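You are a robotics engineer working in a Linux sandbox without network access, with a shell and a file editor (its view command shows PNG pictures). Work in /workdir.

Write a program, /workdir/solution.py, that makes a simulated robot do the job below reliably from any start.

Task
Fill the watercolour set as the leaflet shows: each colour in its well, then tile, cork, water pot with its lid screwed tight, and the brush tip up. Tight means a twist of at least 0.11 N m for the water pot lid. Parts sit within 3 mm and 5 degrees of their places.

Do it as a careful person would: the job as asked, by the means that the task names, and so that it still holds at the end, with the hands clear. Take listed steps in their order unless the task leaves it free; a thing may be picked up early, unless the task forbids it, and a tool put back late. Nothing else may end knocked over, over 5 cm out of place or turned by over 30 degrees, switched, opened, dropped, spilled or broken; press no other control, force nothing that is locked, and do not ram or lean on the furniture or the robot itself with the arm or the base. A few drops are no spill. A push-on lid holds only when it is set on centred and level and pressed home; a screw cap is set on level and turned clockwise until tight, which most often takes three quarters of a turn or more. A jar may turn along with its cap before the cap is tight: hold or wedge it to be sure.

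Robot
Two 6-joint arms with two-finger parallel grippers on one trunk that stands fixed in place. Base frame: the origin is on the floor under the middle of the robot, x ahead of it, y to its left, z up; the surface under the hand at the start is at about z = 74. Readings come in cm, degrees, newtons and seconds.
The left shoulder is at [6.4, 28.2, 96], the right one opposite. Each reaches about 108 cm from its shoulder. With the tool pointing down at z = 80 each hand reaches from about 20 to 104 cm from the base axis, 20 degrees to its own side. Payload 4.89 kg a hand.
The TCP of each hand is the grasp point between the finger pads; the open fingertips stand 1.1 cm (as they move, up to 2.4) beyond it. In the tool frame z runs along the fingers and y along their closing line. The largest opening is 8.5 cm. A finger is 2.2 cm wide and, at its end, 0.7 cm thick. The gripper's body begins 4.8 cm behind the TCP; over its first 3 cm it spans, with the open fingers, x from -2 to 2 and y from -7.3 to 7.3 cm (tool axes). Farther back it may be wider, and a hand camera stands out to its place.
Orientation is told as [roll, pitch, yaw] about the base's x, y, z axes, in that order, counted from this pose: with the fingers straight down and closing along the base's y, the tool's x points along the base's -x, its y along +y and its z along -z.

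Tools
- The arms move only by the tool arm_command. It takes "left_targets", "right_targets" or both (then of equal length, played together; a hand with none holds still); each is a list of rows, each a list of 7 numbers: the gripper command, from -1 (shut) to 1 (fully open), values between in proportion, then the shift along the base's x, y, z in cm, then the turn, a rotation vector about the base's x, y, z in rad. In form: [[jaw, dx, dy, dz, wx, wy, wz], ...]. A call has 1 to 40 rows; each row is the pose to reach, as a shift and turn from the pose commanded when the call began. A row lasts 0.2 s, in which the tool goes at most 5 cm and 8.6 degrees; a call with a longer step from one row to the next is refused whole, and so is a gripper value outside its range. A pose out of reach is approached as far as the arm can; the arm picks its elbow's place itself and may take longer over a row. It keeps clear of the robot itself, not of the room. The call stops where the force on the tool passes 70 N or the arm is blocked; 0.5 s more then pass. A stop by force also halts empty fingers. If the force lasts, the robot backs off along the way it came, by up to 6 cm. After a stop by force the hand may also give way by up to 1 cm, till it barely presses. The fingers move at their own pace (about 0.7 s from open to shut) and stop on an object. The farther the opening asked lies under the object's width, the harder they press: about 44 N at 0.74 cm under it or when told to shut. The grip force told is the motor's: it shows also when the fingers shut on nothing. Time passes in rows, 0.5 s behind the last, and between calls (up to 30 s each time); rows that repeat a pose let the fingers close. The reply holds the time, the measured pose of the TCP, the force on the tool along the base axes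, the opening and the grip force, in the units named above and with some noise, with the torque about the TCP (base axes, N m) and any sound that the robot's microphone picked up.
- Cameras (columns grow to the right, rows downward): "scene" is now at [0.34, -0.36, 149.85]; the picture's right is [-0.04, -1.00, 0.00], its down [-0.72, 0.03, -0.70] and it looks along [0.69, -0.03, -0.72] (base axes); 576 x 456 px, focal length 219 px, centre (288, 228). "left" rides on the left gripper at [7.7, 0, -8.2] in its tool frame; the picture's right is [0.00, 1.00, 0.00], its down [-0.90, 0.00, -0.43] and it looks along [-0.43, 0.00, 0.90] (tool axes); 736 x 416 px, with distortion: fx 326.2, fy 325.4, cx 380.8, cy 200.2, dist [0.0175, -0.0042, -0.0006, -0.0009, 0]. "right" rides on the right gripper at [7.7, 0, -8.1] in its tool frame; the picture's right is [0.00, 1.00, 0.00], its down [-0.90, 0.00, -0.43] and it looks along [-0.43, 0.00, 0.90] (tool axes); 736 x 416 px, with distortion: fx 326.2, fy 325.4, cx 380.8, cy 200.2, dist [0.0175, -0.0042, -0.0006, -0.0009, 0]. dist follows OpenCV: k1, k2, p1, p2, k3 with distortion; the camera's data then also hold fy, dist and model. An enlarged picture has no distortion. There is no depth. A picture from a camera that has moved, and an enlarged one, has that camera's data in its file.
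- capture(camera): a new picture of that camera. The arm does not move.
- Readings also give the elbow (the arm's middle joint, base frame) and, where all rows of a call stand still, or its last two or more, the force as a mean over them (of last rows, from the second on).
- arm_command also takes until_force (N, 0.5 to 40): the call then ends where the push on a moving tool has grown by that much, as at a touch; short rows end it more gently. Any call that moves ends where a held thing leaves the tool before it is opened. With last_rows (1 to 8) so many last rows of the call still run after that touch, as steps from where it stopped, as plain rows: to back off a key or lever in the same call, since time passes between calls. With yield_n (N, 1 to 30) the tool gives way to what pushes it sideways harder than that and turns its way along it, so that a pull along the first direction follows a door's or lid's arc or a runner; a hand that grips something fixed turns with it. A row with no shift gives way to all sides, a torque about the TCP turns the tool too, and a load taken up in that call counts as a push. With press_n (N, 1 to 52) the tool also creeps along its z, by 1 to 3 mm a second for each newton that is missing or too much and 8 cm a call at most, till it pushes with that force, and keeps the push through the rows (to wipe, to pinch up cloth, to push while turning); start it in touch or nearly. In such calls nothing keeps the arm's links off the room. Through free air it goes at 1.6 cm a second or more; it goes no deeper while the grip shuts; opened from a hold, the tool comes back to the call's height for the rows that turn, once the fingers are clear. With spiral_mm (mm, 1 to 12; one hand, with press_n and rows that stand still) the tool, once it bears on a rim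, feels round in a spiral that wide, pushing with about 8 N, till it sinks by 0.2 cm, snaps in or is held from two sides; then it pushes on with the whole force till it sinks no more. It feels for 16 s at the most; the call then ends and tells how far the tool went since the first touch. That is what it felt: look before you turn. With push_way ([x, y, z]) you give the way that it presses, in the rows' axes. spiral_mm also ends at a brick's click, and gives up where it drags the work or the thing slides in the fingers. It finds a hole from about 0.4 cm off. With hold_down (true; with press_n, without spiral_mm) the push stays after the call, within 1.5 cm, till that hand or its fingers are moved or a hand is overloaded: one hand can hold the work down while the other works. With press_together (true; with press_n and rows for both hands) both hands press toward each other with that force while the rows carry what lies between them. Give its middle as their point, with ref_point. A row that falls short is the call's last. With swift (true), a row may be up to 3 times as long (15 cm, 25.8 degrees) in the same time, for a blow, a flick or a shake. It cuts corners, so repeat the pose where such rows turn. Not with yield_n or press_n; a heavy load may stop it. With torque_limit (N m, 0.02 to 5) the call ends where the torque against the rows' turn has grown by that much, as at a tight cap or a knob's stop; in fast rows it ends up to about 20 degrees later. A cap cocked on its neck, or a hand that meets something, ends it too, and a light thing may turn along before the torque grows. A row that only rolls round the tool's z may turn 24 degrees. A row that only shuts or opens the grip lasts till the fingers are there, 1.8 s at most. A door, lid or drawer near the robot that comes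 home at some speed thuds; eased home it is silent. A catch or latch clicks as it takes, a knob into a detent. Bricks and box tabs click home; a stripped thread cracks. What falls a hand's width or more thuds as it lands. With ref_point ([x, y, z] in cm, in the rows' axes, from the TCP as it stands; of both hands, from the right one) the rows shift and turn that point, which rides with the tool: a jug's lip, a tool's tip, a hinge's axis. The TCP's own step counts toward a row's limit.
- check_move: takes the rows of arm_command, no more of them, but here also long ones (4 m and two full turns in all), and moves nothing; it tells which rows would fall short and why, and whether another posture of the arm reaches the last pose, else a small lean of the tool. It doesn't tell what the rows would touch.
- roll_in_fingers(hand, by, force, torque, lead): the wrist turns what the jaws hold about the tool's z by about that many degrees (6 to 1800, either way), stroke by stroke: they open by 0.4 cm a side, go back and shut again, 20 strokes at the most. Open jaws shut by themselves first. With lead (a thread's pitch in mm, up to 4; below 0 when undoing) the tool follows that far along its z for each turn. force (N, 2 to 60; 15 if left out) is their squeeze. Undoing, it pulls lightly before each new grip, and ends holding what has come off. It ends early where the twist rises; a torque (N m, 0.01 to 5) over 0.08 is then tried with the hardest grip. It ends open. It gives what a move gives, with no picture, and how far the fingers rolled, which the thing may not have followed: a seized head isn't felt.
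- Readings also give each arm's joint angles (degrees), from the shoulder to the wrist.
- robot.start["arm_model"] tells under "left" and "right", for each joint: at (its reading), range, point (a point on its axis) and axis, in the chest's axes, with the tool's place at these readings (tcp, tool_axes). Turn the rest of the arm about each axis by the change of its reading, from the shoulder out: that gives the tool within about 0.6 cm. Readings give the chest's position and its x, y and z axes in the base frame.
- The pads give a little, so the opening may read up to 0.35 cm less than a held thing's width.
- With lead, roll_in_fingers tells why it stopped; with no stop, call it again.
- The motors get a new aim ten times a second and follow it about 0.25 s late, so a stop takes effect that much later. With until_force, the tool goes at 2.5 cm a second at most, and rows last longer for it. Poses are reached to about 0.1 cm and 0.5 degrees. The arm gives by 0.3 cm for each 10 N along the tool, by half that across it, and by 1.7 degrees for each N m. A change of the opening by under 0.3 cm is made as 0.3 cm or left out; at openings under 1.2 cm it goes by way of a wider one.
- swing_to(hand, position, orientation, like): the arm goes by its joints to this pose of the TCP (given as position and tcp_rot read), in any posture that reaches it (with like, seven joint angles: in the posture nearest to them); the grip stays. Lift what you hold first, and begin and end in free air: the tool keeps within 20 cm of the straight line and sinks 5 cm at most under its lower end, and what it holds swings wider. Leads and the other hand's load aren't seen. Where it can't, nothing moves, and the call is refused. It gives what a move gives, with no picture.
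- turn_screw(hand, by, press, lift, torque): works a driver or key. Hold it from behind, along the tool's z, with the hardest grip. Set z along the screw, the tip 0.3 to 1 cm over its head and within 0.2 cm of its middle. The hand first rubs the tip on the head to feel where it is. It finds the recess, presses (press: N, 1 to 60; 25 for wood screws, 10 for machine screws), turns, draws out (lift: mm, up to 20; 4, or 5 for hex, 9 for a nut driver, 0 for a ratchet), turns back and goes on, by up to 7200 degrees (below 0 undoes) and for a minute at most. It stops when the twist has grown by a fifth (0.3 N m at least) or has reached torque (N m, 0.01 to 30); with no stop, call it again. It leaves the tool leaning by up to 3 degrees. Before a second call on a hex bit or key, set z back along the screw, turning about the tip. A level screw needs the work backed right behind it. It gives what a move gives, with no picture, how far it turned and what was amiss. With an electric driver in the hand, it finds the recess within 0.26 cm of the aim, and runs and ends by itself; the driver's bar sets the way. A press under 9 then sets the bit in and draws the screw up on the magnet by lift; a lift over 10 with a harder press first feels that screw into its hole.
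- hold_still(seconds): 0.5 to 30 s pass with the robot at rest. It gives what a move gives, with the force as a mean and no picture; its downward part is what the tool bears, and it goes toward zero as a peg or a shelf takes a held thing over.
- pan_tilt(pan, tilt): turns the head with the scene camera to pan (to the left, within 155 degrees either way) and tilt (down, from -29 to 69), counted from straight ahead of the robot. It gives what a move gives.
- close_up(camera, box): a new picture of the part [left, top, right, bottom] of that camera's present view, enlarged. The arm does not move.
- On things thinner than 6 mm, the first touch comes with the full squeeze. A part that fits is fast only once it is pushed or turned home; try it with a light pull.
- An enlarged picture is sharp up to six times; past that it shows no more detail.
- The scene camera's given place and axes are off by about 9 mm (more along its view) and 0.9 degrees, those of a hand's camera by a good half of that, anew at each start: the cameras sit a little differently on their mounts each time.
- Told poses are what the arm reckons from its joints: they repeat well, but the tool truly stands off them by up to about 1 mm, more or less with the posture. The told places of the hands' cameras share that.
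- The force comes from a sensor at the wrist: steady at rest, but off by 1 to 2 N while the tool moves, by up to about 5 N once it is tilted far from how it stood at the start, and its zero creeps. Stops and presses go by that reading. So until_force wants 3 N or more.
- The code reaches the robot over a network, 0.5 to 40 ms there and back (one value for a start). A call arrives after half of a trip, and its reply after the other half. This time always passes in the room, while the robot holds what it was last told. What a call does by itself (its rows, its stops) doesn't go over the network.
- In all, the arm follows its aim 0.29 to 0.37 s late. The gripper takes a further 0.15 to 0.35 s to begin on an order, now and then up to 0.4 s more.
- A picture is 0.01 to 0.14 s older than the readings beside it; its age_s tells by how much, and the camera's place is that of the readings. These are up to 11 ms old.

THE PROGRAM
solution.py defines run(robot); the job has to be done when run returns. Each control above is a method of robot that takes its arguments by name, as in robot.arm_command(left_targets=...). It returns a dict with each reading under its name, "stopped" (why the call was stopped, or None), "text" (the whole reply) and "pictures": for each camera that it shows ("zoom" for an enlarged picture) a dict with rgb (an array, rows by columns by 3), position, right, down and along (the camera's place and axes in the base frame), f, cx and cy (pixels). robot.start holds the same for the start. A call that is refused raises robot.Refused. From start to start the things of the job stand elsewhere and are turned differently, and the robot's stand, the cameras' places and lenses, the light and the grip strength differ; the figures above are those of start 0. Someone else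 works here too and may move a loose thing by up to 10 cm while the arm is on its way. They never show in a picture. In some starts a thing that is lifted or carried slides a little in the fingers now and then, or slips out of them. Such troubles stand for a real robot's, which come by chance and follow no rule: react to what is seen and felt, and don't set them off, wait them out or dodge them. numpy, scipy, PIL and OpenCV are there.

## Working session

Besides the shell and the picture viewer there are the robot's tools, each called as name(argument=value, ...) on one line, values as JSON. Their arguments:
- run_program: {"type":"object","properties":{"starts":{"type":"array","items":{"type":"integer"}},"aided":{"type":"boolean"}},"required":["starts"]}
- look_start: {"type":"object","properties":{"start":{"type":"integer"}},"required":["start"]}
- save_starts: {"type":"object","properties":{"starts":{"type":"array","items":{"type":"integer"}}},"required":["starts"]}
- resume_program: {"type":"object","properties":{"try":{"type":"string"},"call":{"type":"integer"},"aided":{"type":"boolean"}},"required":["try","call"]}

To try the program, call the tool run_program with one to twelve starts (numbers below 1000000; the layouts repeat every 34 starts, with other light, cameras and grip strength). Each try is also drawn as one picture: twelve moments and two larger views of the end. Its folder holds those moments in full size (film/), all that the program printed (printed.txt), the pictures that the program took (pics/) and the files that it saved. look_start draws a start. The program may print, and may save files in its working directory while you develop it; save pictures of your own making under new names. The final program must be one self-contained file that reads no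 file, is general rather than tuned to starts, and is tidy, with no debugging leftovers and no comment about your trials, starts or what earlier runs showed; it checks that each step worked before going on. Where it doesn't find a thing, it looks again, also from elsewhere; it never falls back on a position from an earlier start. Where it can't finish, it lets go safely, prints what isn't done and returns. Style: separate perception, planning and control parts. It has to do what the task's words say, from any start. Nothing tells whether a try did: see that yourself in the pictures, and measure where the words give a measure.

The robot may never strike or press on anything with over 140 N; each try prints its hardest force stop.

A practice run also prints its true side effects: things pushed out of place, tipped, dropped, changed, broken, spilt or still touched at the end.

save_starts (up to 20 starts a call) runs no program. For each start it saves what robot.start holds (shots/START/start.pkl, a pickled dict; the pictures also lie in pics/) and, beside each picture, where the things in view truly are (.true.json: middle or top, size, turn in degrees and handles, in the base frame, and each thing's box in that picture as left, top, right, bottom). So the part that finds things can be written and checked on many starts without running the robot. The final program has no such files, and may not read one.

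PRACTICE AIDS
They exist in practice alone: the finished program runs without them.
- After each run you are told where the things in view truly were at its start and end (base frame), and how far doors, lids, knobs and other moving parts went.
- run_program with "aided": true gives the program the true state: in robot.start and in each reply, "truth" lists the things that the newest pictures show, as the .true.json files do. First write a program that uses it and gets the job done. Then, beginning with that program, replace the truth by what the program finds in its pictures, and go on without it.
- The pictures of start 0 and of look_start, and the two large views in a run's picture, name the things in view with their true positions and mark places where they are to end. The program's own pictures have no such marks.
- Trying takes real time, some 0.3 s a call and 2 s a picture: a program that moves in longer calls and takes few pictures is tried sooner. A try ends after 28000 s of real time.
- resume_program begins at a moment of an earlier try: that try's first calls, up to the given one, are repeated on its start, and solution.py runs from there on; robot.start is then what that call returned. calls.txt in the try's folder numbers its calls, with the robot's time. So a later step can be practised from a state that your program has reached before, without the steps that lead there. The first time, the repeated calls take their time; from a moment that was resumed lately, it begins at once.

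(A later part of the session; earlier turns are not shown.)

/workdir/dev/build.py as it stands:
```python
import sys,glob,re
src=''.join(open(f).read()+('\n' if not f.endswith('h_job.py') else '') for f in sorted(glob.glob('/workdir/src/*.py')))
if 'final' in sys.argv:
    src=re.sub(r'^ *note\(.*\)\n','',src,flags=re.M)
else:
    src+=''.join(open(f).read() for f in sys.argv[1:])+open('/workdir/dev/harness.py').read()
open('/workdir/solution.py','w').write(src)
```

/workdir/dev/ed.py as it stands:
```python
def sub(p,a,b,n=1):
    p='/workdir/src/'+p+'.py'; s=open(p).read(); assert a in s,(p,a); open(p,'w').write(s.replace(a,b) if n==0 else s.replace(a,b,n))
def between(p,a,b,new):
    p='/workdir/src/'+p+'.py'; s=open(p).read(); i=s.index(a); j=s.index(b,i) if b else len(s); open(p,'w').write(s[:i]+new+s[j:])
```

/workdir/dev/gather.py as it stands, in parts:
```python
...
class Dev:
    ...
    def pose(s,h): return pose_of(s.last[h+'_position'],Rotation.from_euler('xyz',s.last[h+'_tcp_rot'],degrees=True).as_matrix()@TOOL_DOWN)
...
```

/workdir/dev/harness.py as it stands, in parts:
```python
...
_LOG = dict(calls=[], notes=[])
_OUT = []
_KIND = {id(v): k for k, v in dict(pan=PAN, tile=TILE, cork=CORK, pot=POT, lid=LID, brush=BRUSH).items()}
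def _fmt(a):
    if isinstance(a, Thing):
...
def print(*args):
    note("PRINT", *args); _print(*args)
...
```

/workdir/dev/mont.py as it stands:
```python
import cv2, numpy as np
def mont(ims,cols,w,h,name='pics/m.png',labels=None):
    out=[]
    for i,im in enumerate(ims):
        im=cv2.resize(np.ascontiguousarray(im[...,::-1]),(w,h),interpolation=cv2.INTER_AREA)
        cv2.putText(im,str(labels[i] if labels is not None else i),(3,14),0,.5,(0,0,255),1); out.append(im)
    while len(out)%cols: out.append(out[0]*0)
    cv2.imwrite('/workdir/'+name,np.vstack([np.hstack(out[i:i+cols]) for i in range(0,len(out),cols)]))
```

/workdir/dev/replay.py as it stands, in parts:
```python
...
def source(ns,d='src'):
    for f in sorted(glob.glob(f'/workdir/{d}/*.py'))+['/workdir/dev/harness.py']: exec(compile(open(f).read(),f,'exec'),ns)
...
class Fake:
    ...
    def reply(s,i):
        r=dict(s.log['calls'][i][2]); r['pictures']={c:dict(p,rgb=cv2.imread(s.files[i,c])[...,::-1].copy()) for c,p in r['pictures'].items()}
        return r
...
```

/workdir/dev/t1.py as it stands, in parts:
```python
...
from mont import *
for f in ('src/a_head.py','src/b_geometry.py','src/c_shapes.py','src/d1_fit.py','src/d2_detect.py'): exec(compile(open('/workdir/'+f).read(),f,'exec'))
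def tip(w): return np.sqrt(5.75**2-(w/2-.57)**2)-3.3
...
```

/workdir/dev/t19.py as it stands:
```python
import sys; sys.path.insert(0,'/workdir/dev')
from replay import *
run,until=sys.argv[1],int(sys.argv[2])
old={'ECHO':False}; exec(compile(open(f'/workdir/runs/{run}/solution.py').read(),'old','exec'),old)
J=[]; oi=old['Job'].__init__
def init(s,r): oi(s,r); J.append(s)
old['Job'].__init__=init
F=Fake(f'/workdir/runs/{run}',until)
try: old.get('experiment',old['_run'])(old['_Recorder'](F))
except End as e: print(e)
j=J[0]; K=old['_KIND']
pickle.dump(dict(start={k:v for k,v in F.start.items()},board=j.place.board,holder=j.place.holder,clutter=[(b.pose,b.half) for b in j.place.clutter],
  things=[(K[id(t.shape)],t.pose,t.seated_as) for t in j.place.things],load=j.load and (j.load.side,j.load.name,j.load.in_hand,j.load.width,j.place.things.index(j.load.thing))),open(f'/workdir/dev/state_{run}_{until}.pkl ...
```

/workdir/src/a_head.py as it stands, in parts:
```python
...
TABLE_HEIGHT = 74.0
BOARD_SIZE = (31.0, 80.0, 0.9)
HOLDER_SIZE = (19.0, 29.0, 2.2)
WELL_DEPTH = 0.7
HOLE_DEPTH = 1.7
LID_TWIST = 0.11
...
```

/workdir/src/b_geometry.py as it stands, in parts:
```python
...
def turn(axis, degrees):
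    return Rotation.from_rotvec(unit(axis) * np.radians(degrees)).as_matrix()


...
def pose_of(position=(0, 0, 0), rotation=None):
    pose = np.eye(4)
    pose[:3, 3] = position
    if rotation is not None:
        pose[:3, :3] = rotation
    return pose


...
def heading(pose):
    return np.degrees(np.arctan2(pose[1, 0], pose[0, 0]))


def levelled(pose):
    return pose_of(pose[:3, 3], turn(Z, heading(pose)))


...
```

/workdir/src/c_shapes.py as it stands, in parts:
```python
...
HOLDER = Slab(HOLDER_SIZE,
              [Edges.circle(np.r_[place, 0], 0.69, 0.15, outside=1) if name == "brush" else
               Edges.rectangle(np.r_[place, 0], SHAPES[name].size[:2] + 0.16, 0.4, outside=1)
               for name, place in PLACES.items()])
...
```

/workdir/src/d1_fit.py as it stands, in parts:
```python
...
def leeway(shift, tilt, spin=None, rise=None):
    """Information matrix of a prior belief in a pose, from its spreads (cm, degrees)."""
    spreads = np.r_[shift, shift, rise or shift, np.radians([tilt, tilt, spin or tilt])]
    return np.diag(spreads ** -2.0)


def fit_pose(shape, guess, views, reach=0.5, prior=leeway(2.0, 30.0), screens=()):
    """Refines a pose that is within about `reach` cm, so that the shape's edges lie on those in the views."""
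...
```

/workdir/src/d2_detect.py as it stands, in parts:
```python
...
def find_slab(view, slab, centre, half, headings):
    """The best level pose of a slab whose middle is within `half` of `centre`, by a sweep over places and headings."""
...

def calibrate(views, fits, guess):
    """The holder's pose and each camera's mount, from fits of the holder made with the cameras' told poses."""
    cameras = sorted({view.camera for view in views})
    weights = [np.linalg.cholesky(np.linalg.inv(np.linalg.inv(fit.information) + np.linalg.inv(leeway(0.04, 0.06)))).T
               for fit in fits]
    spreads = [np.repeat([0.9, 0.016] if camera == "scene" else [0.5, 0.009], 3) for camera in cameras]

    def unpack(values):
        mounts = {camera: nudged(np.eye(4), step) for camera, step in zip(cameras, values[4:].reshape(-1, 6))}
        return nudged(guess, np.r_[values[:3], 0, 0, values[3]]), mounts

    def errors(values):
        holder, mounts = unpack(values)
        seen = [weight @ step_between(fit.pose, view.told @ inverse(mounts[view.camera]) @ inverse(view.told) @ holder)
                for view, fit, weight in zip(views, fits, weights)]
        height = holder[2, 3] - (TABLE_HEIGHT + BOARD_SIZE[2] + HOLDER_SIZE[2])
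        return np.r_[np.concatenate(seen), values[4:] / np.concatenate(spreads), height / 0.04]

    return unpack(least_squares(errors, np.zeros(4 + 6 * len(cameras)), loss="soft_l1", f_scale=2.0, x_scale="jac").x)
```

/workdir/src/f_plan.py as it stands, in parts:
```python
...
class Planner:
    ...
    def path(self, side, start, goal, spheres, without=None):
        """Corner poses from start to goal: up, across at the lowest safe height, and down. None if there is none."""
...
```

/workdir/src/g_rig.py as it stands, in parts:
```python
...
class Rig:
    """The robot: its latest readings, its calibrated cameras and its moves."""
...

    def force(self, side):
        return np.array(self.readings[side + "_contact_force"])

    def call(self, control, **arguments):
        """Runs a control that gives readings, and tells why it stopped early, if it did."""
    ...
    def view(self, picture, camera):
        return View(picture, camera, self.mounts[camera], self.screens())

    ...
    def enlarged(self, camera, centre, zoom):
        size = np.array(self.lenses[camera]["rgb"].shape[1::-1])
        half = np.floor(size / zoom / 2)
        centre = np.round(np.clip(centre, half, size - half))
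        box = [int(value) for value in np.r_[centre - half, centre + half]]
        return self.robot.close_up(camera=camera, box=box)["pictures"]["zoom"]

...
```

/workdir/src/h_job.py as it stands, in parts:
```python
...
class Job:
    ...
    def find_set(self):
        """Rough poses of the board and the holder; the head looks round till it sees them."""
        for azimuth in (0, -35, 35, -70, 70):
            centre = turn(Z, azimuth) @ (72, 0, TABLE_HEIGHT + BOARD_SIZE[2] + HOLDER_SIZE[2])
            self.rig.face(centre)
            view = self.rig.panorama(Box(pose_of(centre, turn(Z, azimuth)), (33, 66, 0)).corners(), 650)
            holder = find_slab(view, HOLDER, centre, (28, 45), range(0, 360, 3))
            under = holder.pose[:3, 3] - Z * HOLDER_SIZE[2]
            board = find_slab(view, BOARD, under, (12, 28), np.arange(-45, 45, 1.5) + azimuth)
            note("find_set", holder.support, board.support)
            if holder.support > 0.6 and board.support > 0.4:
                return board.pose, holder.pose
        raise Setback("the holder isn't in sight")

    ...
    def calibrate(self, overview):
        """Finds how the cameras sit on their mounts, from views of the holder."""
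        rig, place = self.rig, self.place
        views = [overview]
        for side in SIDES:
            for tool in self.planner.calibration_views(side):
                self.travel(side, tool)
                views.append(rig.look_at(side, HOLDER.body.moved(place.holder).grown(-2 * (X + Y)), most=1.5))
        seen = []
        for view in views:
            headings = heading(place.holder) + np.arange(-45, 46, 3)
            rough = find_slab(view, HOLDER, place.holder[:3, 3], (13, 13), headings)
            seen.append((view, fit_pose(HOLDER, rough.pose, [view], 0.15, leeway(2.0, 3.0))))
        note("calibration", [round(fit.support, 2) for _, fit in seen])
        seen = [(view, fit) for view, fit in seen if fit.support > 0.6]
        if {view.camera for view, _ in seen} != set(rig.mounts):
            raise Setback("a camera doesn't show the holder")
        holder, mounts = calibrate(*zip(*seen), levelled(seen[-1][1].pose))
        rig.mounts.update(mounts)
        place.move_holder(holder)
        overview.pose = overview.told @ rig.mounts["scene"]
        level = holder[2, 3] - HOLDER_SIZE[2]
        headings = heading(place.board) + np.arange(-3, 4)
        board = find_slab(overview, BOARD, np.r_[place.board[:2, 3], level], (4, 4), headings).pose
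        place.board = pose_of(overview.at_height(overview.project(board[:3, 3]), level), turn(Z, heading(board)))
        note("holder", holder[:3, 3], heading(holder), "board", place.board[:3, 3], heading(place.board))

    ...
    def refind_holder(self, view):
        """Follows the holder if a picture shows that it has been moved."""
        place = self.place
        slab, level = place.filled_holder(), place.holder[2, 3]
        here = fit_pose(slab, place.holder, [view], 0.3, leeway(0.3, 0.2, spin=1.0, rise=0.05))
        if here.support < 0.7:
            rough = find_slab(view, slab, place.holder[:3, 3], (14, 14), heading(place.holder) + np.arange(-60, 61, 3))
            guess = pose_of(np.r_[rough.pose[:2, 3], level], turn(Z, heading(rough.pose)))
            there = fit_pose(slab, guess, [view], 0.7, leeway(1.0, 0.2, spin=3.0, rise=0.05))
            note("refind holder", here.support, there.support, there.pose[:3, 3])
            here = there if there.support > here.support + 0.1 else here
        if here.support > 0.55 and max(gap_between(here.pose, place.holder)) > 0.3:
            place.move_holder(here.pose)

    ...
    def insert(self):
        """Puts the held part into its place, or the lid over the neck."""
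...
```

```bash
cd /workdir && python3 dev/replay.py runs/017_start43 > /tmp/r43.txt 2>&1; tail -3 /tmp/r43.txt | cut -c1-200; diff <(cut -c1-100 runs/017_start43/notes.txt) <(cut -c1-100 /tmp/r43.txt) | head -20; cat > dev/unused.py <<'EOF'
import ast,re,sys
src=open('/workdir/solution.py').read(); tree=ast.parse(src)
names=[]
for n in ast.walk(tree):
    if isinstance(n,(ast.FunctionDef,ast.ClassDef)): names.append(n.name)
for n in tree.body:
    if isinstance(n,ast.Assign):
        for t in n.targets: names+= [x.id for x in ast.walk(t) if isinstance(x,ast.Name)]
    if isinstance(n,(ast.Import,ast.ImportFrom)): names+=[a.asname or a.name for a in n.names]
for x in set(names):
    if len(re.findall(r'\b'+x+r'\b',src))<2: print('unused',x)
attrs={n.attr for n in ast.walk(tree) if isinstance(n,ast.Attribute) and isinstance(n.ctx,ast.Store)}
loads={n.attr for n in ast.walk(tree) if isinstance(n,ast.Attribute) and isinstance(n.ctx,ast.Load)}
print('attrs',attrs-loads)
for f in ast.walk(tree):
    if isinstance(f,ast.FunctionDef):
        st={n.id for n in ast.walk(f) if isinstance(n,ast.Name) and isinstance(n.ctx,ast.Store)}|{a.arg for a in f.args.args}
        ld={n.id for n in ast.walk(f) if isinstance(n,ast.Name) and isinstance(n.ctx,ast.Load)}
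        if st-ld-{'_','self','cls'}: print(f.name,st-ld-{'_','self','cls'})
print('blank runs',len(re.findall(r'\n\n\n\n',src)), 'note' , re.findall(r'.*\bnote\(.*',src))
EOF
python3 dev/unused.py
```

```text
322: twist 0.20 [-2.40 -0.30 11.60] <64.0,-18.5,82.0 h67 z[0.0, -0.01, -1.0]>
323: twist 0.19 [-2.20 -0.70 12.00] <64.0,-18.5,82.0 h66 z[0.0, -0.01, -1.0]>
diverged at 324: arm_command for hold_still
213,231c213
< 324: held twist 0.20
< 327: holder [0.86] [0.6 -0.1 0.0mm 0.0 -0.1 -0.1d]
< 327: seated lid 0.98 0.97 [-0.6 -0.4 -0.1mm 0.1 -0.1 -0.0d] [-0.6 -0.3 -0.2mm 0.6 -0.4 0.0d]
< 331: inspect brush(85.69,-12.89,75.84 h2 t91) [0.85 0.70] brush(84.85,-12.81,76.61 h0 t91)
< 331: colours [[8 beige] [8 black]]
< 331: transfer brush right 9.64 3.07 1.27 <84.8,-11.4,77.9 h-90 z[-0.0, 0.57, -0.82]> None [0.00 0.00
< 333: last look [0.68 0.79 0.71] 0.88 [-0.2 -1.3 -0.0mm -0.2 0.0 -0.1d]
< 335: gripped 1.27 1.27 32.30 [0.3 -0.4 0.3mm -0.1 -0.2 0.2d]
< 338: in hand [0.84] [-1.6 -0.5 3.1mm -0.0 -0.1 -0.1d]
< 338: holder [0.67] [0.1 0.8 -0.2mm -0.1 -0.1 0.1d]
< 340: in hand [0.88] [0.0 0.1 -0.0mm -0.0 0.0 -0.0d]
< 340: holder [0.65] [0.2 -0.2 -0.0mm -0.1 -0.1 -0.0d]
< 341:   text arm_command stopped in row 28 (right hand): the force on the tool changed by as much as 
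< 341: down [2.60 1.30 0.60] [-0.0 -0.0 -0.8mm -0.1 -0.1 0.0d]
< 344: holder [0.69] [-0.1 -0.0 0.1mm -0.1 -0.1 -0.0d]
< 344: seated brush 0.88 0.89 [-0.1 0.4 -0.1mm -0.0 0.0 0.0d] [-1.0 0.9 -0.4mm 0.3 0.5 -0.0d]
< 352: seen []
< 352: dropped [] explained 16 17
< 352: PRINT The set is filled.
unused force
attrs set()
blank runs 0 note []
```

```bash
cd /workdir && python3 - <<'EOF'
exec(open('/workdir/dev/ed.py').read())
sub('g_rig','''    def force(self, side):
        return np.array(self.readings[side + "_contact_force"])

''','')
s=open('dev/harness.py').read().replace("_OUT = []\n","_OUT = []\nRig.force = lambda self, side: np.array(self.readings[side + '_contact_force'])\n")
open('dev/harness.py','w').write(s)
EOF
python3 dev/build.py
```

```text
(no output)
```

run_program(starts=[104,105,106,107,108,112])

```text
start 104: the program ran to its end; ended at 704 s after 371 calls; force stops 0; side effects: none; picture: runs/018_start104/film.png
truly, at the start (base frame, cm): pan holder middle [74.6, -17.0, 76.0], turned -90.0 degrees; yellow paint pan middle [61.5, -30.8, 75.3], turned -8.0 degrees; orange paint pan middle [86.0, 7.3, 75.7], turned -113.0 degrees; red paint pan middle [92.8, -52.0, 75.7], turned 73.0 degrees; pink paint pan middle [61.8, 7.0, 75.4], turned -78.0 degrees; purple paint pan middle [64.0, -44.8, 75.7], turned 46.0 degrees; blue paint pan middle [61.3, 14.0, 75.3], turned -98.0 degrees; teal paint pan middle [81.3, 1.4, 75.7], turned 15.0 degrees; green paint pan middle [51.2, -38.8, 74.8], turned 130.0 degrees; brown paint pan middle [94.9, 8.7, 75.2], turned -175.0 degrees; beige paint pan middle [85.8, -59.3, 74.8], turned -72.0 degrees; grey paint pan middle [88.7, -35.6, 75.7], turned -132.0 degrees; black paint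 pan middle [72.4, 24.3, 75.3], turned 57.0 degrees; mixing tile middle [89.7, 16.7, 75.7], turned 173.0 degrees; cork dabbing block middle [89.9, -5.8, 76.0], turned 48.0 degrees; square water pot middle [76.9, -59.3, 76.6], turned -32.0 degrees
truly, at the end (base frame, cm): pan holder middle [74.7, -17.0, 76.0], turned -89.0 degrees; yellow paint pan middle [80.9, -5.8, 77.2], turned 91.0 degrees; orange paint pan middle [81.0, -10.3, 77.2], turned -90.0 degrees; red paint pan middle [81.1, -14.6, 77.2], turned 91.0 degrees; pink paint pan middle [81.1, -19.1, 77.2], turned -89.0 degrees; purple paint pan middle [81.2, -23.4, 77.2], turned 90.0 degrees; blue paint pan middle [81.2, -27.9, 77.2], turned -90.0 degrees; teal paint pan middle [75.4, -5.9, 77.2], turned -89.0 degrees; green paint pan middle [75.4, -10.4, 77.2], turned 91.0 degrees; brown paint pan middle [75.5, -14.8, 77.2], turned 91.0 degrees; beige paint pan middle [75.5, -19.1, 77.2], turned -89.0 degrees; grey paint pan middle [75.6, -23.5, 77.2], turned -89.0 degrees; black paint pan middle [75.6, -28.0, 77.2], turned -89.0 degrees; mixing tile middle [69.0, -8.8, 77.2], turned 91.0 degrees; cork dabbing block middle [69.1, -17.2, 77.5], turned 91.0 degrees; square water pot middle [69.2, -23.6, 78.4], turned -1.0 degrees
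The set is filled.
real 445 cpu 43

start 105: the program ran to its end; ended at 670 s after 353 calls; force stops 0; side effects: none; picture: runs/018_start105/film.png
truly, at the start (base frame, cm): pan holder middle [74.6, -17.0, 76.0], turned -90.0 degrees; yellow paint pan middle [52.6, -51.0, 74.8], turned -52.0 degrees; orange paint pan middle [76.1, 21.4, 75.7], turned 90.0 degrees; red paint pan middle [86.2, -58.2, 75.2], turned 96.0 degrees; pink paint pan middle [54.5, -7.5, 74.8], turned -169.0 degrees; purple paint pan middle [64.9, -52.7, 75.7], turned -36.0 degrees; blue paint pan middle [57.8, 12.1, 74.8], turned 43.0 degrees; teal paint pan middle [81.3, 5.8, 75.7], turned -105.0 degrees; green paint pan middle [61.2, -39.7, 75.2], turned 178.0 degrees; brown paint pan middle [86.7, 22.1, 75.7], turned -142.0 degrees; beige paint pan middle [77.6, -59.6, 74.8], turned 88.0 degrees; grey paint pan middle [84.0, -35.2, 75.7], turned 143.0 degrees; black paint pan middle [68.2, 14.6, 75.7], turned 86.0 degrees; mixing tile middle [94.8, 13.8, 75.5], turned 105.0 degrees; cork dabbing block middle [88.5, 3.0, 76.0], turned 142.0 degrees; square water pot middle [76.9, -50.7, 76.9], turned -79.0 degrees
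truly, at the end (base frame, cm): pan holder middle [74.7, -16.9, 76.0], turned -90.0 degrees; yellow paint pan middle [81.0, -6.0, 77.2], turned -90.0 degrees; orange paint pan middle [81.1, -10.4, 77.2], turned 90.0 degrees; red paint pan middle [81.1, -14.7, 77.2], turned -90.0 degrees; pink paint pan middle [81.0, -19.1, 77.2], turned 90.0 degrees; purple paint pan middle [81.0, -23.5, 77.2], turned -90.0 degrees; blue paint pan middle [81.1, -27.9, 77.2], turned 90.0 degrees; teal paint pan middle [75.5, -5.9, 77.2], turned -90.0 degrees; green paint pan middle [75.5, -10.3, 77.2], turned -90.0 degrees; brown paint pan middle [75.5, -14.7, 77.2], turned -90.0 degrees; beige paint pan middle [75.5, -19.1, 77.2], turned 90.0 degrees; grey paint pan middle [75.4, -23.5, 77.2], turned 90.0 degrees; black paint pan middle [75.5, -27.9, 77.2], turned 90.0 degrees; mixing tile middle [69.1, -8.7, 77.2], turned 90.0 degrees; cork dabbing block middle [69.1, -17.1, 77.5], turned 90.0 degrees; square water pot middle [69.1, -23.5, 78.4], turned -91.0 degrees
The set is filled.
real 403 cpu 40

start 106: the program ran to its end; ended at 693 s after 379 calls; force stops 0; side effects: none; picture: runs/018_start106/film.png
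truly, at the start (base frame, cm): pan holder middle [79.6, -12.0, 76.0], turned -90.0 degrees; yellow paint pan middle [74.4, -43.7, 75.7], turned -136.0 degrees; orange paint pan middle [99.4, 14.7, 75.4], turned 133.0 degrees; red paint pan middle [90.8, -50.6, 75.7], turned -90.0 degrees; pink paint pan middle [72.6, 8.0, 75.7], turned -94.0 degrees; purple paint pan middle [71.0, -49.3, 75.7], turned 94.0 degrees; blue paint pan middle [68.8, 26.8, 75.7], turned 156.0 degrees; teal paint pan middle [80.6, 8.0, 75.7], turned -94.0 degrees; green paint pan middle [57.2, -25.9, 74.8], turned -15.0 degrees; brown paint pan middle [84.5, 14.1, 75.7], turned 108.0 degrees; beige paint pan middle [80.5, -50.4, 75.7], turned -128.0 degrees; grey paint pan middle [93.0, -27.6, 75.7], turned -135.0 degrees; black paint pan middle [58.8, 13.6, 74.8], turned 166.0 degrees; mixing tile middle [93.3, 26.4, 75.7], turned -102.0 degrees; cork dabbing block middle [94.4, -1.2, 76.0], turned -55.0 degrees; square water pot middle [88.1, -37.3, 76.9], turned 26.0 degrees
truly, at the end (base frame, cm): pan holder middle [79.6, -12.0, 76.0], turned -90.0 degrees; yellow paint pan middle [86.0, -1.0, 77.2], turned -90.0 degrees; orange paint pan middle [86.1, -5.4, 77.2], turned 90.0 degrees; red paint pan middle [86.1, -9.8, 77.2], turned -90.0 degrees; pink paint pan middle [86.1, -14.2, 77.2], turned -89.0 degrees; purple paint pan middle [86.0, -18.5, 77.2], turned 90.0 degrees; blue paint pan middle [86.0, -23.0, 77.2], turned 90.0 degrees; teal paint pan middle [80.5, -1.0, 77.2], turned -90.0 degrees; green paint pan middle [80.4, -5.4, 77.2], turned 90.0 degrees; brown paint pan middle [80.4, -9.7, 77.2], turned 90.0 degrees; beige paint pan middle [80.4, -14.1, 77.2], turned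 -90.0 degrees; grey paint pan middle [80.5, -18.6, 77.2], turned -90.0 degrees; black paint pan middle [80.4, -22.9, 77.2], turned 90.0 degrees; mixing tile middle [74.1, -3.8, 77.2], turned 90.0 degrees; cork dabbing block middle [74.0, -12.2, 77.5], turned -90.0 degrees; square water pot middle [74.0, -18.6, 78.4], turned -1.0 degrees
tile: the hand didn't arrive (stopped in row 4 (left hand): the held thing left the tool; the commanded pose is now the measured one); looking again
The set is filled.
real 438 cpu 46

start 107: the program ran to its end; ended at 813 s after 446 calls; force stops 0; side effects: none; picture: runs/018_start107/film.png
truly, at the start (base frame, cm): pan holder middle [79.6, -12.0, 76.0], turned -90.0 degrees; yellow paint pan middle [58.0, -38.0, 74.8], turned 83.0 degrees; orange paint pan middle [82.2, 25.2, 75.7], turned -131.0 degrees; red paint pan middle [91.7, -53.4, 75.3], turned 30.0 degrees; pink paint pan middle [61.6, -8.1, 74.8], turned -3.0 degrees; purple paint pan middle [58.1, -29.0, 74.8], turned -174.0 degrees; blue paint pan middle [66.2, 17.3, 74.8], turned -180.0 degrees; teal paint pan middle [80.6, 8.0, 75.7], turned -94.0 degrees; green paint pan middle [71.6, -43.1, 75.7], turned 39.0 degrees; brown paint pan middle [89.2, 20.9, 75.7], turned -9.0 degrees; beige paint pan middle [78.6, -51.7, 75.7], turned -173.0 degrees; grey paint pan middle [84.8, -30.6, 75.7], turned 53.0 degrees; black paint pan middle [74.1, 26.2, 75.7], turned -18.0 degrees; mixing tile middle [92.0, 11.7, 75.7], turned -129.0 degrees; cork dabbing block middle [96.6, 2.5, 76.0], turned -13.0 degrees; square water pot middle [100.5, -48.6, 76.6], turned 169.0 degrees
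truly, at the end (base frame, cm): pan holder middle [79.7, -12.0, 76.0], turned -90.0 degrees; yellow paint pan middle [86.1, -1.0, 77.2], turned 90.0 degrees; orange paint pan middle [86.1, -5.4, 77.2], turned -90.0 degrees; red paint pan middle [86.1, -9.7, 77.2], turned 90.0 degrees; pink paint pan middle [86.0, -14.2, 77.2], turned -90.0 degrees; purple paint pan middle [86.0, -18.5, 77.2], turned -90.0 degrees; blue paint pan middle [86.0, -23.0, 77.2], turned -90.0 degrees; teal paint pan middle [80.5, -0.9, 77.2], turned -90.0 degrees; green paint pan middle [80.4, -5.3, 77.2], turned 90.0 degrees; brown paint pan middle [80.5, -9.7, 77.2], turned 90.0 degrees; beige paint pan middle [80.4, -14.2, 77.2], turned -90.0 degrees; grey paint pan middle [80.4, -18.5, 77.2], turned 90.0 degrees; black paint pan middle [80.5, -23.0, 77.2], turned -90.0 degrees; mixing tile middle [74.0, -3.8, 77.2], turned 90.0 degrees; cork dabbing block middle [74.1, -12.1, 77.5], turned -90.0 degrees; square water pot middle [74.1, -18.6, 78.4], turned 179.0 degrees
yellow: the part isn't where it was measured; looking again
green: the hand didn't arrive (stopped in row 12 (right hand): the held thing left the tool; the commanded pose is now the measured one); looking again
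green: the hand didn't arrive (stopped in row 11 (right hand): the held thing left the tool; the commanded pose is now the measured one); looking again
beige: the hand didn't arrive (stopped in row 7 (right hand): the held thing left the tool; the commanded pose is now the measured one); looking again
The set is filled.
real 494 cpu 65

start 108: the program ran to its end; ended at 168 s after 116 calls; force stops 0; side effects: none; picture: runs/018_start108/film.png
truly, at the start (base frame, cm): pan holder middle [69.6, -17.0, 76.0], turned -90.0 degrees; yellow paint pan middle [51.6, -49.8, 74.8], turned -76.0 degrees; orange paint pan middle [74.1, 9.1, 75.7], turned -97.0 degrees; red paint pan middle [78.0, -47.3, 75.7], turned 30.0 degrees; pink paint pan middle [52.0, -12.6, 74.8], turned -130.0 degrees; purple paint pan middle [56.1, -43.5, 75.3], turned -93.0 degrees; blue paint pan middle [50.0, 9.6, 74.8], turned -68.0 degrees; teal paint pan middle [75.0, 4.1, 75.7], turned 106.0 degrees; green paint pan middle [62.6, -39.9, 75.7], turned -40.0 degrees; brown paint pan middle [78.0, 21.9, 75.7], turned -77.0 degrees; beige paint pan middle [72.8, -46.7, 75.7], turned 179.0 degrees; grey paint pan middle [82.9, -6.2, 75.7], turned 124.0 degrees; black paint pan middle [68.1, 12.0, 75.7], turned 125.0 degrees; mixing tile middle [84.7, 13.4, 75.7], turned -15.0 degrees; cork dabbing block middle [84.2, 1.4, 76.0], turned 6.0 degrees; square water pot middle [81.1, -54.4, 76.9], turned -105.0 degrees
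truly, at the end (base frame, cm): pan holder middle [69.6, -17.0, 76.0], turned -90.0 degrees; yellow paint pan middle [51.6, -49.8, 74.8], turned -76.0 degrees; orange paint pan middle [74.1, 9.1, 75.7], turned -97.0 degrees; red paint pan middle [78.0, -47.3, 75.7], turned 30.0 degrees; pink paint pan middle [52.0, -12.6, 74.8], turned -130.0 degrees; purple paint pan middle [56.1, -43.5, 75.3], turned -93.0 degrees; blue paint pan middle [50.0, 9.6, 74.8], turned -68.0 degrees; teal paint pan middle [75.0, 4.1, 75.7], turned 106.0 degrees; green paint pan middle [62.6, -39.9, 75.7], turned -40.0 degrees; brown paint pan middle [78.0, 21.9, 75.7], turned -77.0 degrees; beige paint pan middle [72.8, -46.7, 75.7], turned 179.0 degrees; grey paint pan middle [82.9, -6.2, 75.7], turned 124.0 degrees; black paint pan middle [68.1, 12.0, 75.7], turned 125.0 degrees; mixing tile middle [84.7, 13.4, 75.7], turned -15.0 degrees; cork dabbing block middle [84.2, 1.4, 76.0], turned 6.0 degrees; square water pot middle [81.1, -54.4, 76.9], turned -105.0 degrees
a camera doesn't show the holder; starting again
a camera doesn't show the holder; starting again
a camera doesn't show the holder; starting again
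Giving up: the set can't be made out
Not done: red, orange, yellow, blue, purple, pink, brown, green, teal, black, grey, beige, tile, cork, pot, lid, brush
real 100 cpu 17

start 112: the program ran to its end; ended at 734 s after 384 calls; force stops 0; side effects: none; picture: runs/018_start112/film.png
truly, at the start (base frame, cm): pan holder middle [79.6, -17.0, 76.0], turned -90.0 degrees; yellow paint pan middle [68.8, -46.7, 75.7], turned 140.0 degrees; orange paint pan middle [84.5, 24.6, 75.3], turned 34.0 degrees; red paint pan middle [81.6, -53.1, 75.7], turned 95.0 degrees; pink paint pan middle [57.6, -12.3, 74.8], turned -111.0 degrees; purple paint pan middle [69.7, -40.1, 75.7], turned -44.0 degrees; blue paint pan middle [66.3, 21.9, 75.3], turned -76.0 degrees; teal paint pan middle [84.1, 1.9, 75.7], turned 135.0 degrees; green paint pan middle [52.0, -33.9, 74.8], turned -29.0 degrees; brown paint pan middle [100.0, 7.5, 75.2], turned 3.0 degrees; beige paint pan middle [99.3, -44.8, 75.5], turned -90.0 degrees; grey paint pan middle [80.6, -37.0, 75.7], turned -91.0 degrees; black paint pan middle [69.9, 9.5, 75.7], turned -36.0 degrees; mixing tile middle [90.9, 18.6, 75.7], turned 84.0 degrees; cork dabbing block middle [90.3, 4.7, 76.0], turned 173.0 degrees; square water pot middle [98.5, -51.2, 76.9], turned -93.0 degrees
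truly, at the end (base frame, cm): pan holder middle [79.7, -17.0, 76.0], turned -90.0 degrees; yellow paint pan middle [86.1, -6.0, 77.2], turned 90.0 degrees; orange paint pan middle [86.1, -10.4, 77.2], turned -90.0 degrees; red paint pan middle [86.1, -14.8, 77.2], turned 90.0 degrees; pink paint pan middle [86.1, -19.1, 77.2], turned -90.0 degrees; purple paint pan middle [86.1, -23.6, 77.2], turned -89.0 degrees; blue paint pan middle [86.1, -27.9, 77.2], turned -90.0 degrees; teal paint pan middle [80.5, -5.9, 77.2], turned 90.0 degrees; green paint pan middle [80.5, -10.3, 77.2], turned -90.0 degrees; brown paint pan middle [80.5, -14.8, 77.2], turned -90.0 degrees; beige paint pan middle [80.5, -19.2, 77.2], turned -90.0 degrees; grey paint pan middle [80.5, -23.6, 77.2], turned -90.0 degrees; black paint pan middle [80.5, -28.0, 77.2], turned -90.0 degrees; mixing tile middle [74.1, -8.8, 77.2], turned 90.0 degrees; cork dabbing block middle [74.1, -17.2, 77.5], turned 90.0 degrees; square water pot middle [74.1, -23.6, 78.4], turned -91.0 degrees
green: the part isn't where it was measured; looking again
The set is filled.
real 454 cpu 59
```

```bash
cd /workdir && cut -c1-200 runs/018_start108/notes.txt | head -20; ls runs/018_start108/pics | grep png | head -50 | tr '\n' ' '; cat dev/p.py
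```

```text
6: find_set 0.93 0.84
38: calibration [0.93 0.19 0.15 0.99 0.15 0.24 0.17 0.17 0.16 0.20 0.16]
38: PRINT a camera doesn't show the holder; starting again
44: find_set 0.93 0.70
76: calibration [0.93 0.20 0.18 0.99 0.16 0.22 0.18 0.17 0.14 0.20 0.14]
76: PRINT a camera doesn't show the holder; starting again
82: find_set 0.93 0.69
114: calibration [0.93 0.19 0.17 0.99 0.16 0.24 0.18 0.18 0.14 0.16 0.16]
114: PRINT a camera doesn't show the holder; starting again
114: PRINT Giving up: the set can't be made out
116: PRINT Not done: red, orange, yellow, blue, purple, pink, brown, green, teal, black, grey, beige, tile, cork, pot, lid, brush
000_left.png 000_right.png 000_scene.png 005_scene.png 006_zoom.png 007_zoom.png 009_scene.png 010_zoom.png 011_zoom.png 012_zoom.png 013_zoom.png 014_zoom.png 015_zoom.png 016_zoom.png 017_zoom.png 018_zoom.png 021_zoom.png 023_zoom.png 026_zoom.png 028_zoom.png 031_zoom.png 035_zoom.png 037_zoom.png 040_zoom.png 042_zoom.png 045_zoom.png 050_scene.png 051_zoom.png 052_zoom.png 054_scene.png 055_zoom.png 056_zoom.png 057_zoom.png 058_zoom.png 059_zoom.png 060_zoom.png 061_zoom.png 062_zoom.png 063_zoom.png 066_zoom.png 068_zoom.png 071_zoom.png 073_zoom.png 076_zoom.png 080_zoom.png 082_zoom.png 085_zoom.png 087_zoom.png 090_zoom.png 095_scene.png import sys; sys.path.insert(0,'/workdir/dev')
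from replay import *
F=Fake('/workdir/runs/'+sys.argv[1]); ns=list(map(int,sys.argv[2:]))
ims=[]
for n in ns:
    while not (isinstance(F.log['calls'][n-1][2],dict) and F.log['calls'][n-1][2]['pictures']): n-=1
    im=F.image(n); cv2.putText(im,str(n),(5,40),0,.8,(0,255,0),2); ims.append(im)
c=1 if len(ims)==1 else 2 if len(ims)<=4 else 3
mont(ims,c,*((736,416) if c<3 else (520,294)))
```

```bash
cd /workdir && python3 dev/p.py 018_start108 16 18 20 22 27 31
```

```text
(no output)
```

View /workdir/pics/m.png

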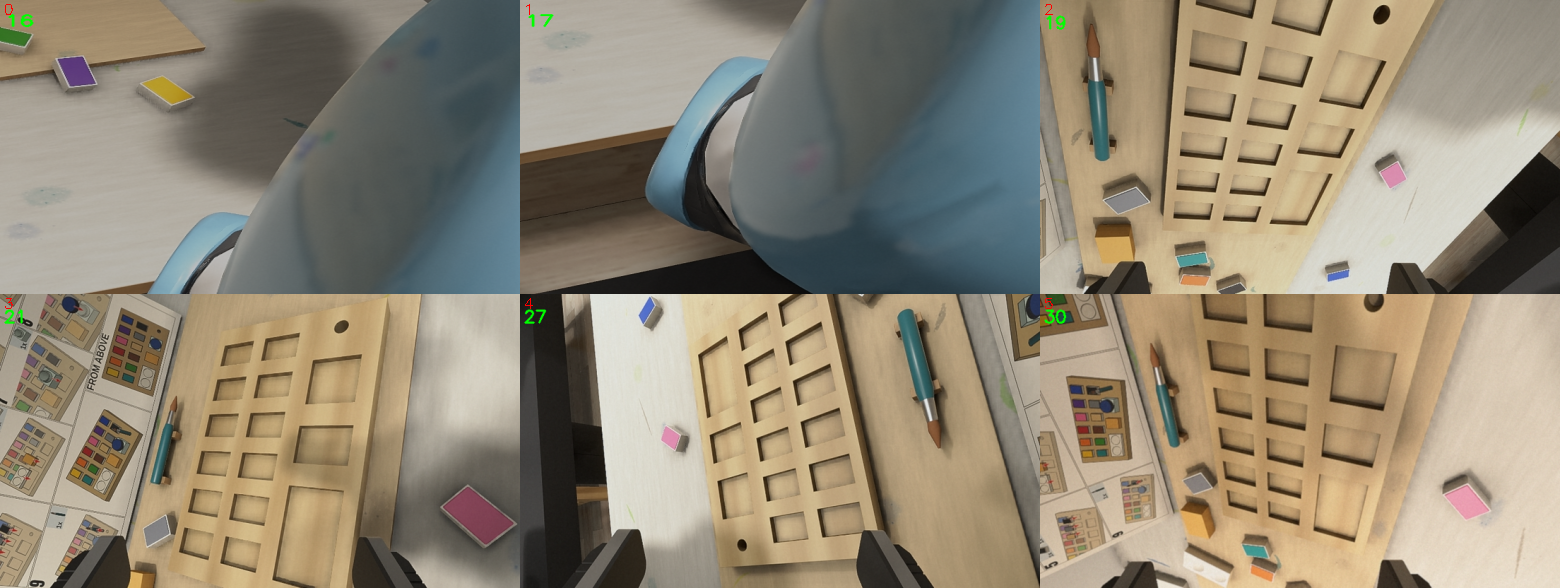

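```bash
cd /workdir && cat dev/lib2.py | head -60; cat > dev/t30.py <<'EOF'
import sys; sys.path.insert(0,'/workdir/dev')
from replay import *
ns={'ECHO':True}; source(ns)
orig=ns['find_slab']
def fs(view,slab,centre,half,headings):
    f=orig(view,slab,centre,half,headings)
    print(view.camera, 'holder' if slab is not ns['BOARD'] else 'board', np.round(centre,2), '->', f.pose[:3,3].round(2), round(ns['heading'](f.pose),1), round(f.support,2))
    return f
ns['find_slab']=fs
try: ns['_run'](ns['_Recorder'](Fake('runs/018_start108',39)))
except End as e: print(e)
EOF
python3 dev/t30.py
```

```text
import sys; sys.path.insert(0,'/workdir/dev')
from replay import *
ns={'ECHO':False}; source(ns)
globals().update({k:v for k,v in ns.items() if k not in('print','run','__name__')})
fmt=ns['_fmt']
def mkview(d):
    v=View.__new__(View); v.__dict__.update(d); v.image=d['image'].astype(np.float32)/255; v.blurs={}; v.screens=[Box(*b) for b in d['screens']]; return v
def draw(v,shape,pose,screens=(),k=3,half=(110,110)):
    im=cv2.resize((255*np.clip(v.image*1.3,0,1)).astype(np.uint8),None,fx=k,fy=k,interpolation=cv2.INTER_CUBIC)
    pts=v.project(v.edges_of(shape,pose,screens).points)
    for p in pts: cv2.circle(im,(int((p[0]+.5)*k),int((p[1]+.5)*k)),1,(0,255,0),-1)
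    c=(pts.max(0)+pts.min(0))/2 if len(pts) else v.size/2
    return cv2.getRectSubPix(im,(2*half[0]*k,2*half[1]*k),(float(c[0]*k),float(c[1]*k)))
def state(run,until):
    "planner, load from dev/t19.py's dump"
    S=pickle.load(open(f'/workdir/dev/state_{run}_{until}.pkl','rb'))
    K=dict(pan=PAN,tile=TILE,cork=CORK,pot=POT,lid=LID,brush=BRUSH)
    class R: start=S['start']
    rig=Rig(R); p=Workplace(S['board'],S['holder']); p.clutter=[Box(*b) for b in S['clutter']]
    for k,pose,s in S['things']:
        t=Thing(K[k],pose,1); t.seated_as=s; p.things.append(t)
    l=S['load']; l=l and Load(l[0],p.things[l[4]],l[1],l[2],l[3],l[3])
    return Planner(rig.linkages,rig.cameras,p),l
scene holder [72.   0.  77.1] -> [ 70.43 -17.6   80.17] -0.7 0.93
scene board [ 70.43 -17.6   77.97] -> [ 73.88 -17.63  78.09] -0.8 0.84
6: find_set 0.93 0.84
scene holder [ 70.43 -17.6   80.17] -> [ 70.67 -17.94  80.24] -0.8 0.93
right holder [ 70.43 -17.6   80.17] -> [ 71.12 -20.26  79.64] -1.2 0.2
right holder [ 70.43 -17.6   80.17] -> [ 67.67 -15.23  80.27] -0.4 0.14
right holder [ 70.43 -17.6   80.17] -> [ 69.55 -17.38  76.78] -0.5 0.99
right holder [ 70.43 -17.6   80.17] -> [ 67.15 -17.7   80.22] -0.3 0.16
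right holder [ 70.43 -17.6   80.17] -> [ 71.   -19.08  80.36] -0.4 0.24
left holder [ 70.43 -17.6   80.17] -> [ 68.88 -20.17  80.5 ] -0.5 0.17
left holder [ 70.43 -17.6   80.17] -> [ 68.41 -19.57  79.57] -0.4 0.16
left holder [ 70.43 -17.6   80.17] -> [ 71.41 -16.23  79.33] -1.1 0.13
left holder [ 70.43 -17.6   80.17] -> [ 69.44 -15.61  79.77] -0.4 0.2
left holder [ 70.43 -17.6   80.17] -> [ 67.45 -16.61  80.6 ] -0.3 0.16
38: calibration [0.93 0.19 0.15 0.99 0.15 0.24 0.17 0.17 0.16 0.20 0.16]
38: PRINT a camera doesn't show the holder; starting again
a camera doesn't show the holder; starting again
end
```

```bash
cd /workdir && python3 - <<'EOF'
exec(open('/workdir/dev/ed.py').read())
sub('h_job','''            centre = turn(Z, azimuth) @ (72, 0, TABLE_HEIGHT + BOARD_SIZE[2] + HOLDER_SIZE[2])''','''            centre = turn(Z, azimuth) @ (72, 0, HOLDER_TOP)''')
sub('h_job','''                return board.pose, holder.pose
''','''                return levelled(board.pose, HOLDER_TOP - HOLDER_SIZE[2]), levelled(holder.pose, HOLDER_TOP)
''')
sub('b_geometry','''def levelled(pose):
    return pose_of(pose[:3, 3], turn(Z, heading(pose)))
''','''def levelled(pose, height=None):
    return pose_of(np.r_[pose[:2, 3], height or pose[2, 3]], turn(Z, heading(pose)))
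''')
sub('a_head','WELL_DEPTH = 0.7\n','HOLDER_TOP = TABLE_HEIGHT + BOARD_SIZE[2] + HOLDER_SIZE[2]\nWELL_DEPTH = 0.7\n')
sub('d2_detect','height = holder[2, 3] - (TABLE_HEIGHT + BOARD_SIZE[2] + HOLDER_SIZE[2])','height = holder[2, 3] - HOLDER_TOP')
sub('h_job','''        seen = []
        for view in views:
            headings = heading(place.holder) + np.arange(-45, 46, 3)
            rough = find_slab(view, HOLDER, place.holder[:3, 3], (13, 13), headings)
            seen.append((view, fit_pose(HOLDER, rough.pose, [view], 0.15, leeway(2.0, 3.0))))
''','''        seen = [(view, holder_as_told(view, place.holder)) for view in views]
''')
sub('h_job','''            guess = pose_of(np.r_[rough.pose[:2, 3], level], turn(Z, heading(rough.pose)))
            there = fit_pose(slab, guess, [view], 0.7,''','''            there = fit_pose(slab, levelled(rough.pose, level), [view], 0.7,''')
sub('d2_detect','''def calibrate(views''','''def holder_as_told(view, near):
    """A fit of the holder by a camera that isn't calibrated yet, to which it may seem higher or lower than it is."""
    for rise in (0, 1.2, -1.2, 2.4, -2.4):
        rough = find_slab(view, HOLDER, near[:3, 3] + rise * Z, (13, 13), heading(near) + np.arange(-45, 46, 3))
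        fit = fit_pose(HOLDER, rough.pose, [view], 0.15, leeway(2.0, 3.0))
        if fit.support > 0.6:
            break
    return fit


def calibrate(views''')
EOF
cat > dev/t31.py <<'EOF'
import sys,time; sys.path.insert(0,'/workdir/dev')
from lib2 import *
F=Fake('runs/018_start108'); rig=Rig(F)
ns_=[i for i in range(18,38) if F.log['calls'][i][0]=='close_up']
near=pose_of((70.43,-17.6,77.1),turn(Z,-.7))
for dz in (0,1,-1,2,-2):
    out=[]
    for i in ns_:
        r=F.reply(i); rig.readings=F.log['calls'][i-1][2]; cam=F.log['calls'][i][1]['camera']
        v=rig.view(r['pictures']['zoom'],cam)
        rough=find_slab(v,HOLDER,near[:3,3]+dz*Z,(13,13),np.arange(-45,46,3)); f=fit_pose(HOLDER,rough.pose,[v],.15,leeway(2,3))
        out.append(f"{f.support:.2f}@{f.pose[2,3]:.1f}")
    print(dz,*out)
EOF
python3 dev/t31.py; for d in runs/01[0-8]_*; do grep -h "calibration\|: holder \[[0-9][0-9]" $d/notes.txt | head -2 | cut -c1-90 | tr '\n' ' '; echo; done
```

```text
0 0.90@76.7 0.95@77.1 0.99@76.8 0.95@76.7 0.85@77.1 0.93@76.5 0.93@76.5 0.94@75.6 0.96@76.7 0.96@75.9
1 0.90@76.7 0.95@77.1 0.99@76.8 0.95@76.7 0.85@77.1 0.93@76.5 0.93@76.5 0.94@75.6 0.96@76.7 0.96@75.9
-1 0.90@76.7 0.95@77.1 0.99@76.8 0.95@76.7 0.85@77.1 0.93@76.5 0.93@76.5 0.94@75.6 0.96@76.7 0.96@75.9
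2 0.40@78.0 0.95@77.1 0.99@76.8 0.17@79.2 0.85@77.1 0.17@78.9 0.30@78.1 0.18@78.5 0.40@78.4 0.21@79.5
-2 0.90@76.7 0.95@77.1 0.99@76.8 0.95@76.7 0.85@77.1 0.93@76.5 0.93@76.5 0.94@75.6 0.96@76.7 0.96@75.9
35: calibration [0.94 0.93 0.97 0.98 0.98 0.95 0.99 0.97 0.96 0.98 0.96] 35: holder [79.61 -6.93 77.12] 0.06 board [83.09 -6.91 74.92] 0.03 
38: calibration [0.93 0.90 0.94 0.98 0.96 0.92 0.98 0.94 0.93 0.95 0.93] 38: holder [74.61 -16.95 77.04] 0.09 board [78.10 -16.94 74.84] 0.07 
35: calibration [0.90 0.94 0.91 0.98 0.89 0.98 0.99 0.26 0.87 0.93 0.89] 35: holder [79.71 -18.87 77.07] -178.90 board [83.11 -12.05 74.87] 0.04 
35: calibration [0.93 0.94 0.95 0.99 0.96 0.95 0.98 0.94 0.91 0.92 0.93] 35: holder [79.56 -21.95 77.12] 0.11 board [83.05 -21.95 74.92] 0.12 

35: calibration [0.94 0.91 0.95 0.98 0.96 0.95 0.99 0.96 0.94 0.95 0.95] 35: holder [79.60 -12.00 77.07] -0.07 board [83.09 -12.01 74.87] -0.07 
35: calibration [0.92 0.84 0.91 0.97 0.92 0.91 0.96 0.97 0.93 0.95 0.95] 35: holder [79.59 -22.04 77.00] 0.11 board [83.08 -22.06 74.80] 0.12 
35: calibration [0.93 0.91 0.96 0.99 0.96 0.95 0.97 0.95 0.92 0.96 0.94] 35: holder [74.62 -16.92 77.11] 0.07 board [78.10 -16.91 74.91] 0.02 
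35: calibration [0.95 0.95 0.98 0.99 0.98 0.96 0.98 0.98 0.96 0.97 0.95] 35: holder [79.65 -6.98 77.11] 0.09 board [83.14 -6.97 74.91] 0.08 
35: calibration [0.95 0.95 0.98 0.99 0.98 0.95 0.98 0.97 0.96 0.97 0.95] 35: holder [79.65 -6.98 77.10] 0.09 board [83.14 -6.97 74.90] 0.08 
35: calibration [0.93 0.89 0.94 0.98 0.95 0.94 0.90 0.92 0.93 0.94 0.93] 35: holder [74.70 -11.97 77.10] -0.01 board [78.19 -11.96 74.90] -0.03 
35: calibration [0.94 0.88 0.94 0.98 0.95 0.94 0.90 0.91 0.93 0.94 0.92] 35: holder [74.71 -11.98 77.08] -0.01 board [78.19 -11.96 74.88] -0.04 
35: calibration [0.94 0.86 0.94 0.99 0.95 0.93 0.93 0.98 0.94 0.94 0.95] 35: holder [74.58 -11.98 77.09] -0.06 board [78.07 -11.99 74.89] -0.07 
35: calibration [0.94 0.87 0.95 0.99 0.95 0.91 0.94 0.96 0.95 0.97 0.96] 35: holder [69.61 -11.98 77.13] 0.01 board [73.10 -11.98 74.93] -0.05 
35: calibration [0.94 0.90 0.95 0.98 0.97 0.95 0.94 0.96 0.94 0.93 0.95] 35: holder [79.57 -21.89 77.18] -0.02 board [83.05 -21.92 74.98] -0.05 
38: calibration [0.93 0.87 0.91 0.98 0.91 0.86 0.94 0.93 0.94 0.95 0.95] 38: holder [74.59 -16.99 77.06] 0.10 board [78.07 -16.97 74.86] 0.06 
35: calibration [0.94 0.83 0.93 0.97 0.93 0.90 0.97 0.95 0.93 0.96 0.94] 35: holder [74.57 -16.93 77.14] 0.12 board [78.06 -16.94 74.94] 0.14 
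35: calibration [0.93 0.94 0.95 0.98 0.96 0.94 0.94 0.93 0.92 0.95 0.94] 35: holder [79.65 -11.99 77.10] 0.03 board [83.14 -11.99 74.90] -0.01 
35: calibration [0.94 0.96 0.96 0.99 0.96 0.97 0.98 0.16 0.28 0.97 0.97] 35: holder [79.61 -12.11 77.03] -0.14 board [83.10 -12.11 74.83] -0.16 
38: calibration [0.93 0.19 0.15 0.99 0.15 0.24 0.17 0.17 0.16 0.20 0.16] 76: calibration [0.93 0.20 0.18 0.99 0.16 0.22 0.18 0.17 0.14 0.20 0.14] 
35: calibration [0.93 0.84 0.93 0.97 0.94 0.91 0.92 0.97 0.89 0.95 0.90] 35: holder [79.65 -17.00 77.02] -0.00 board [83.14 -17.00 74.82] 0.00 
```

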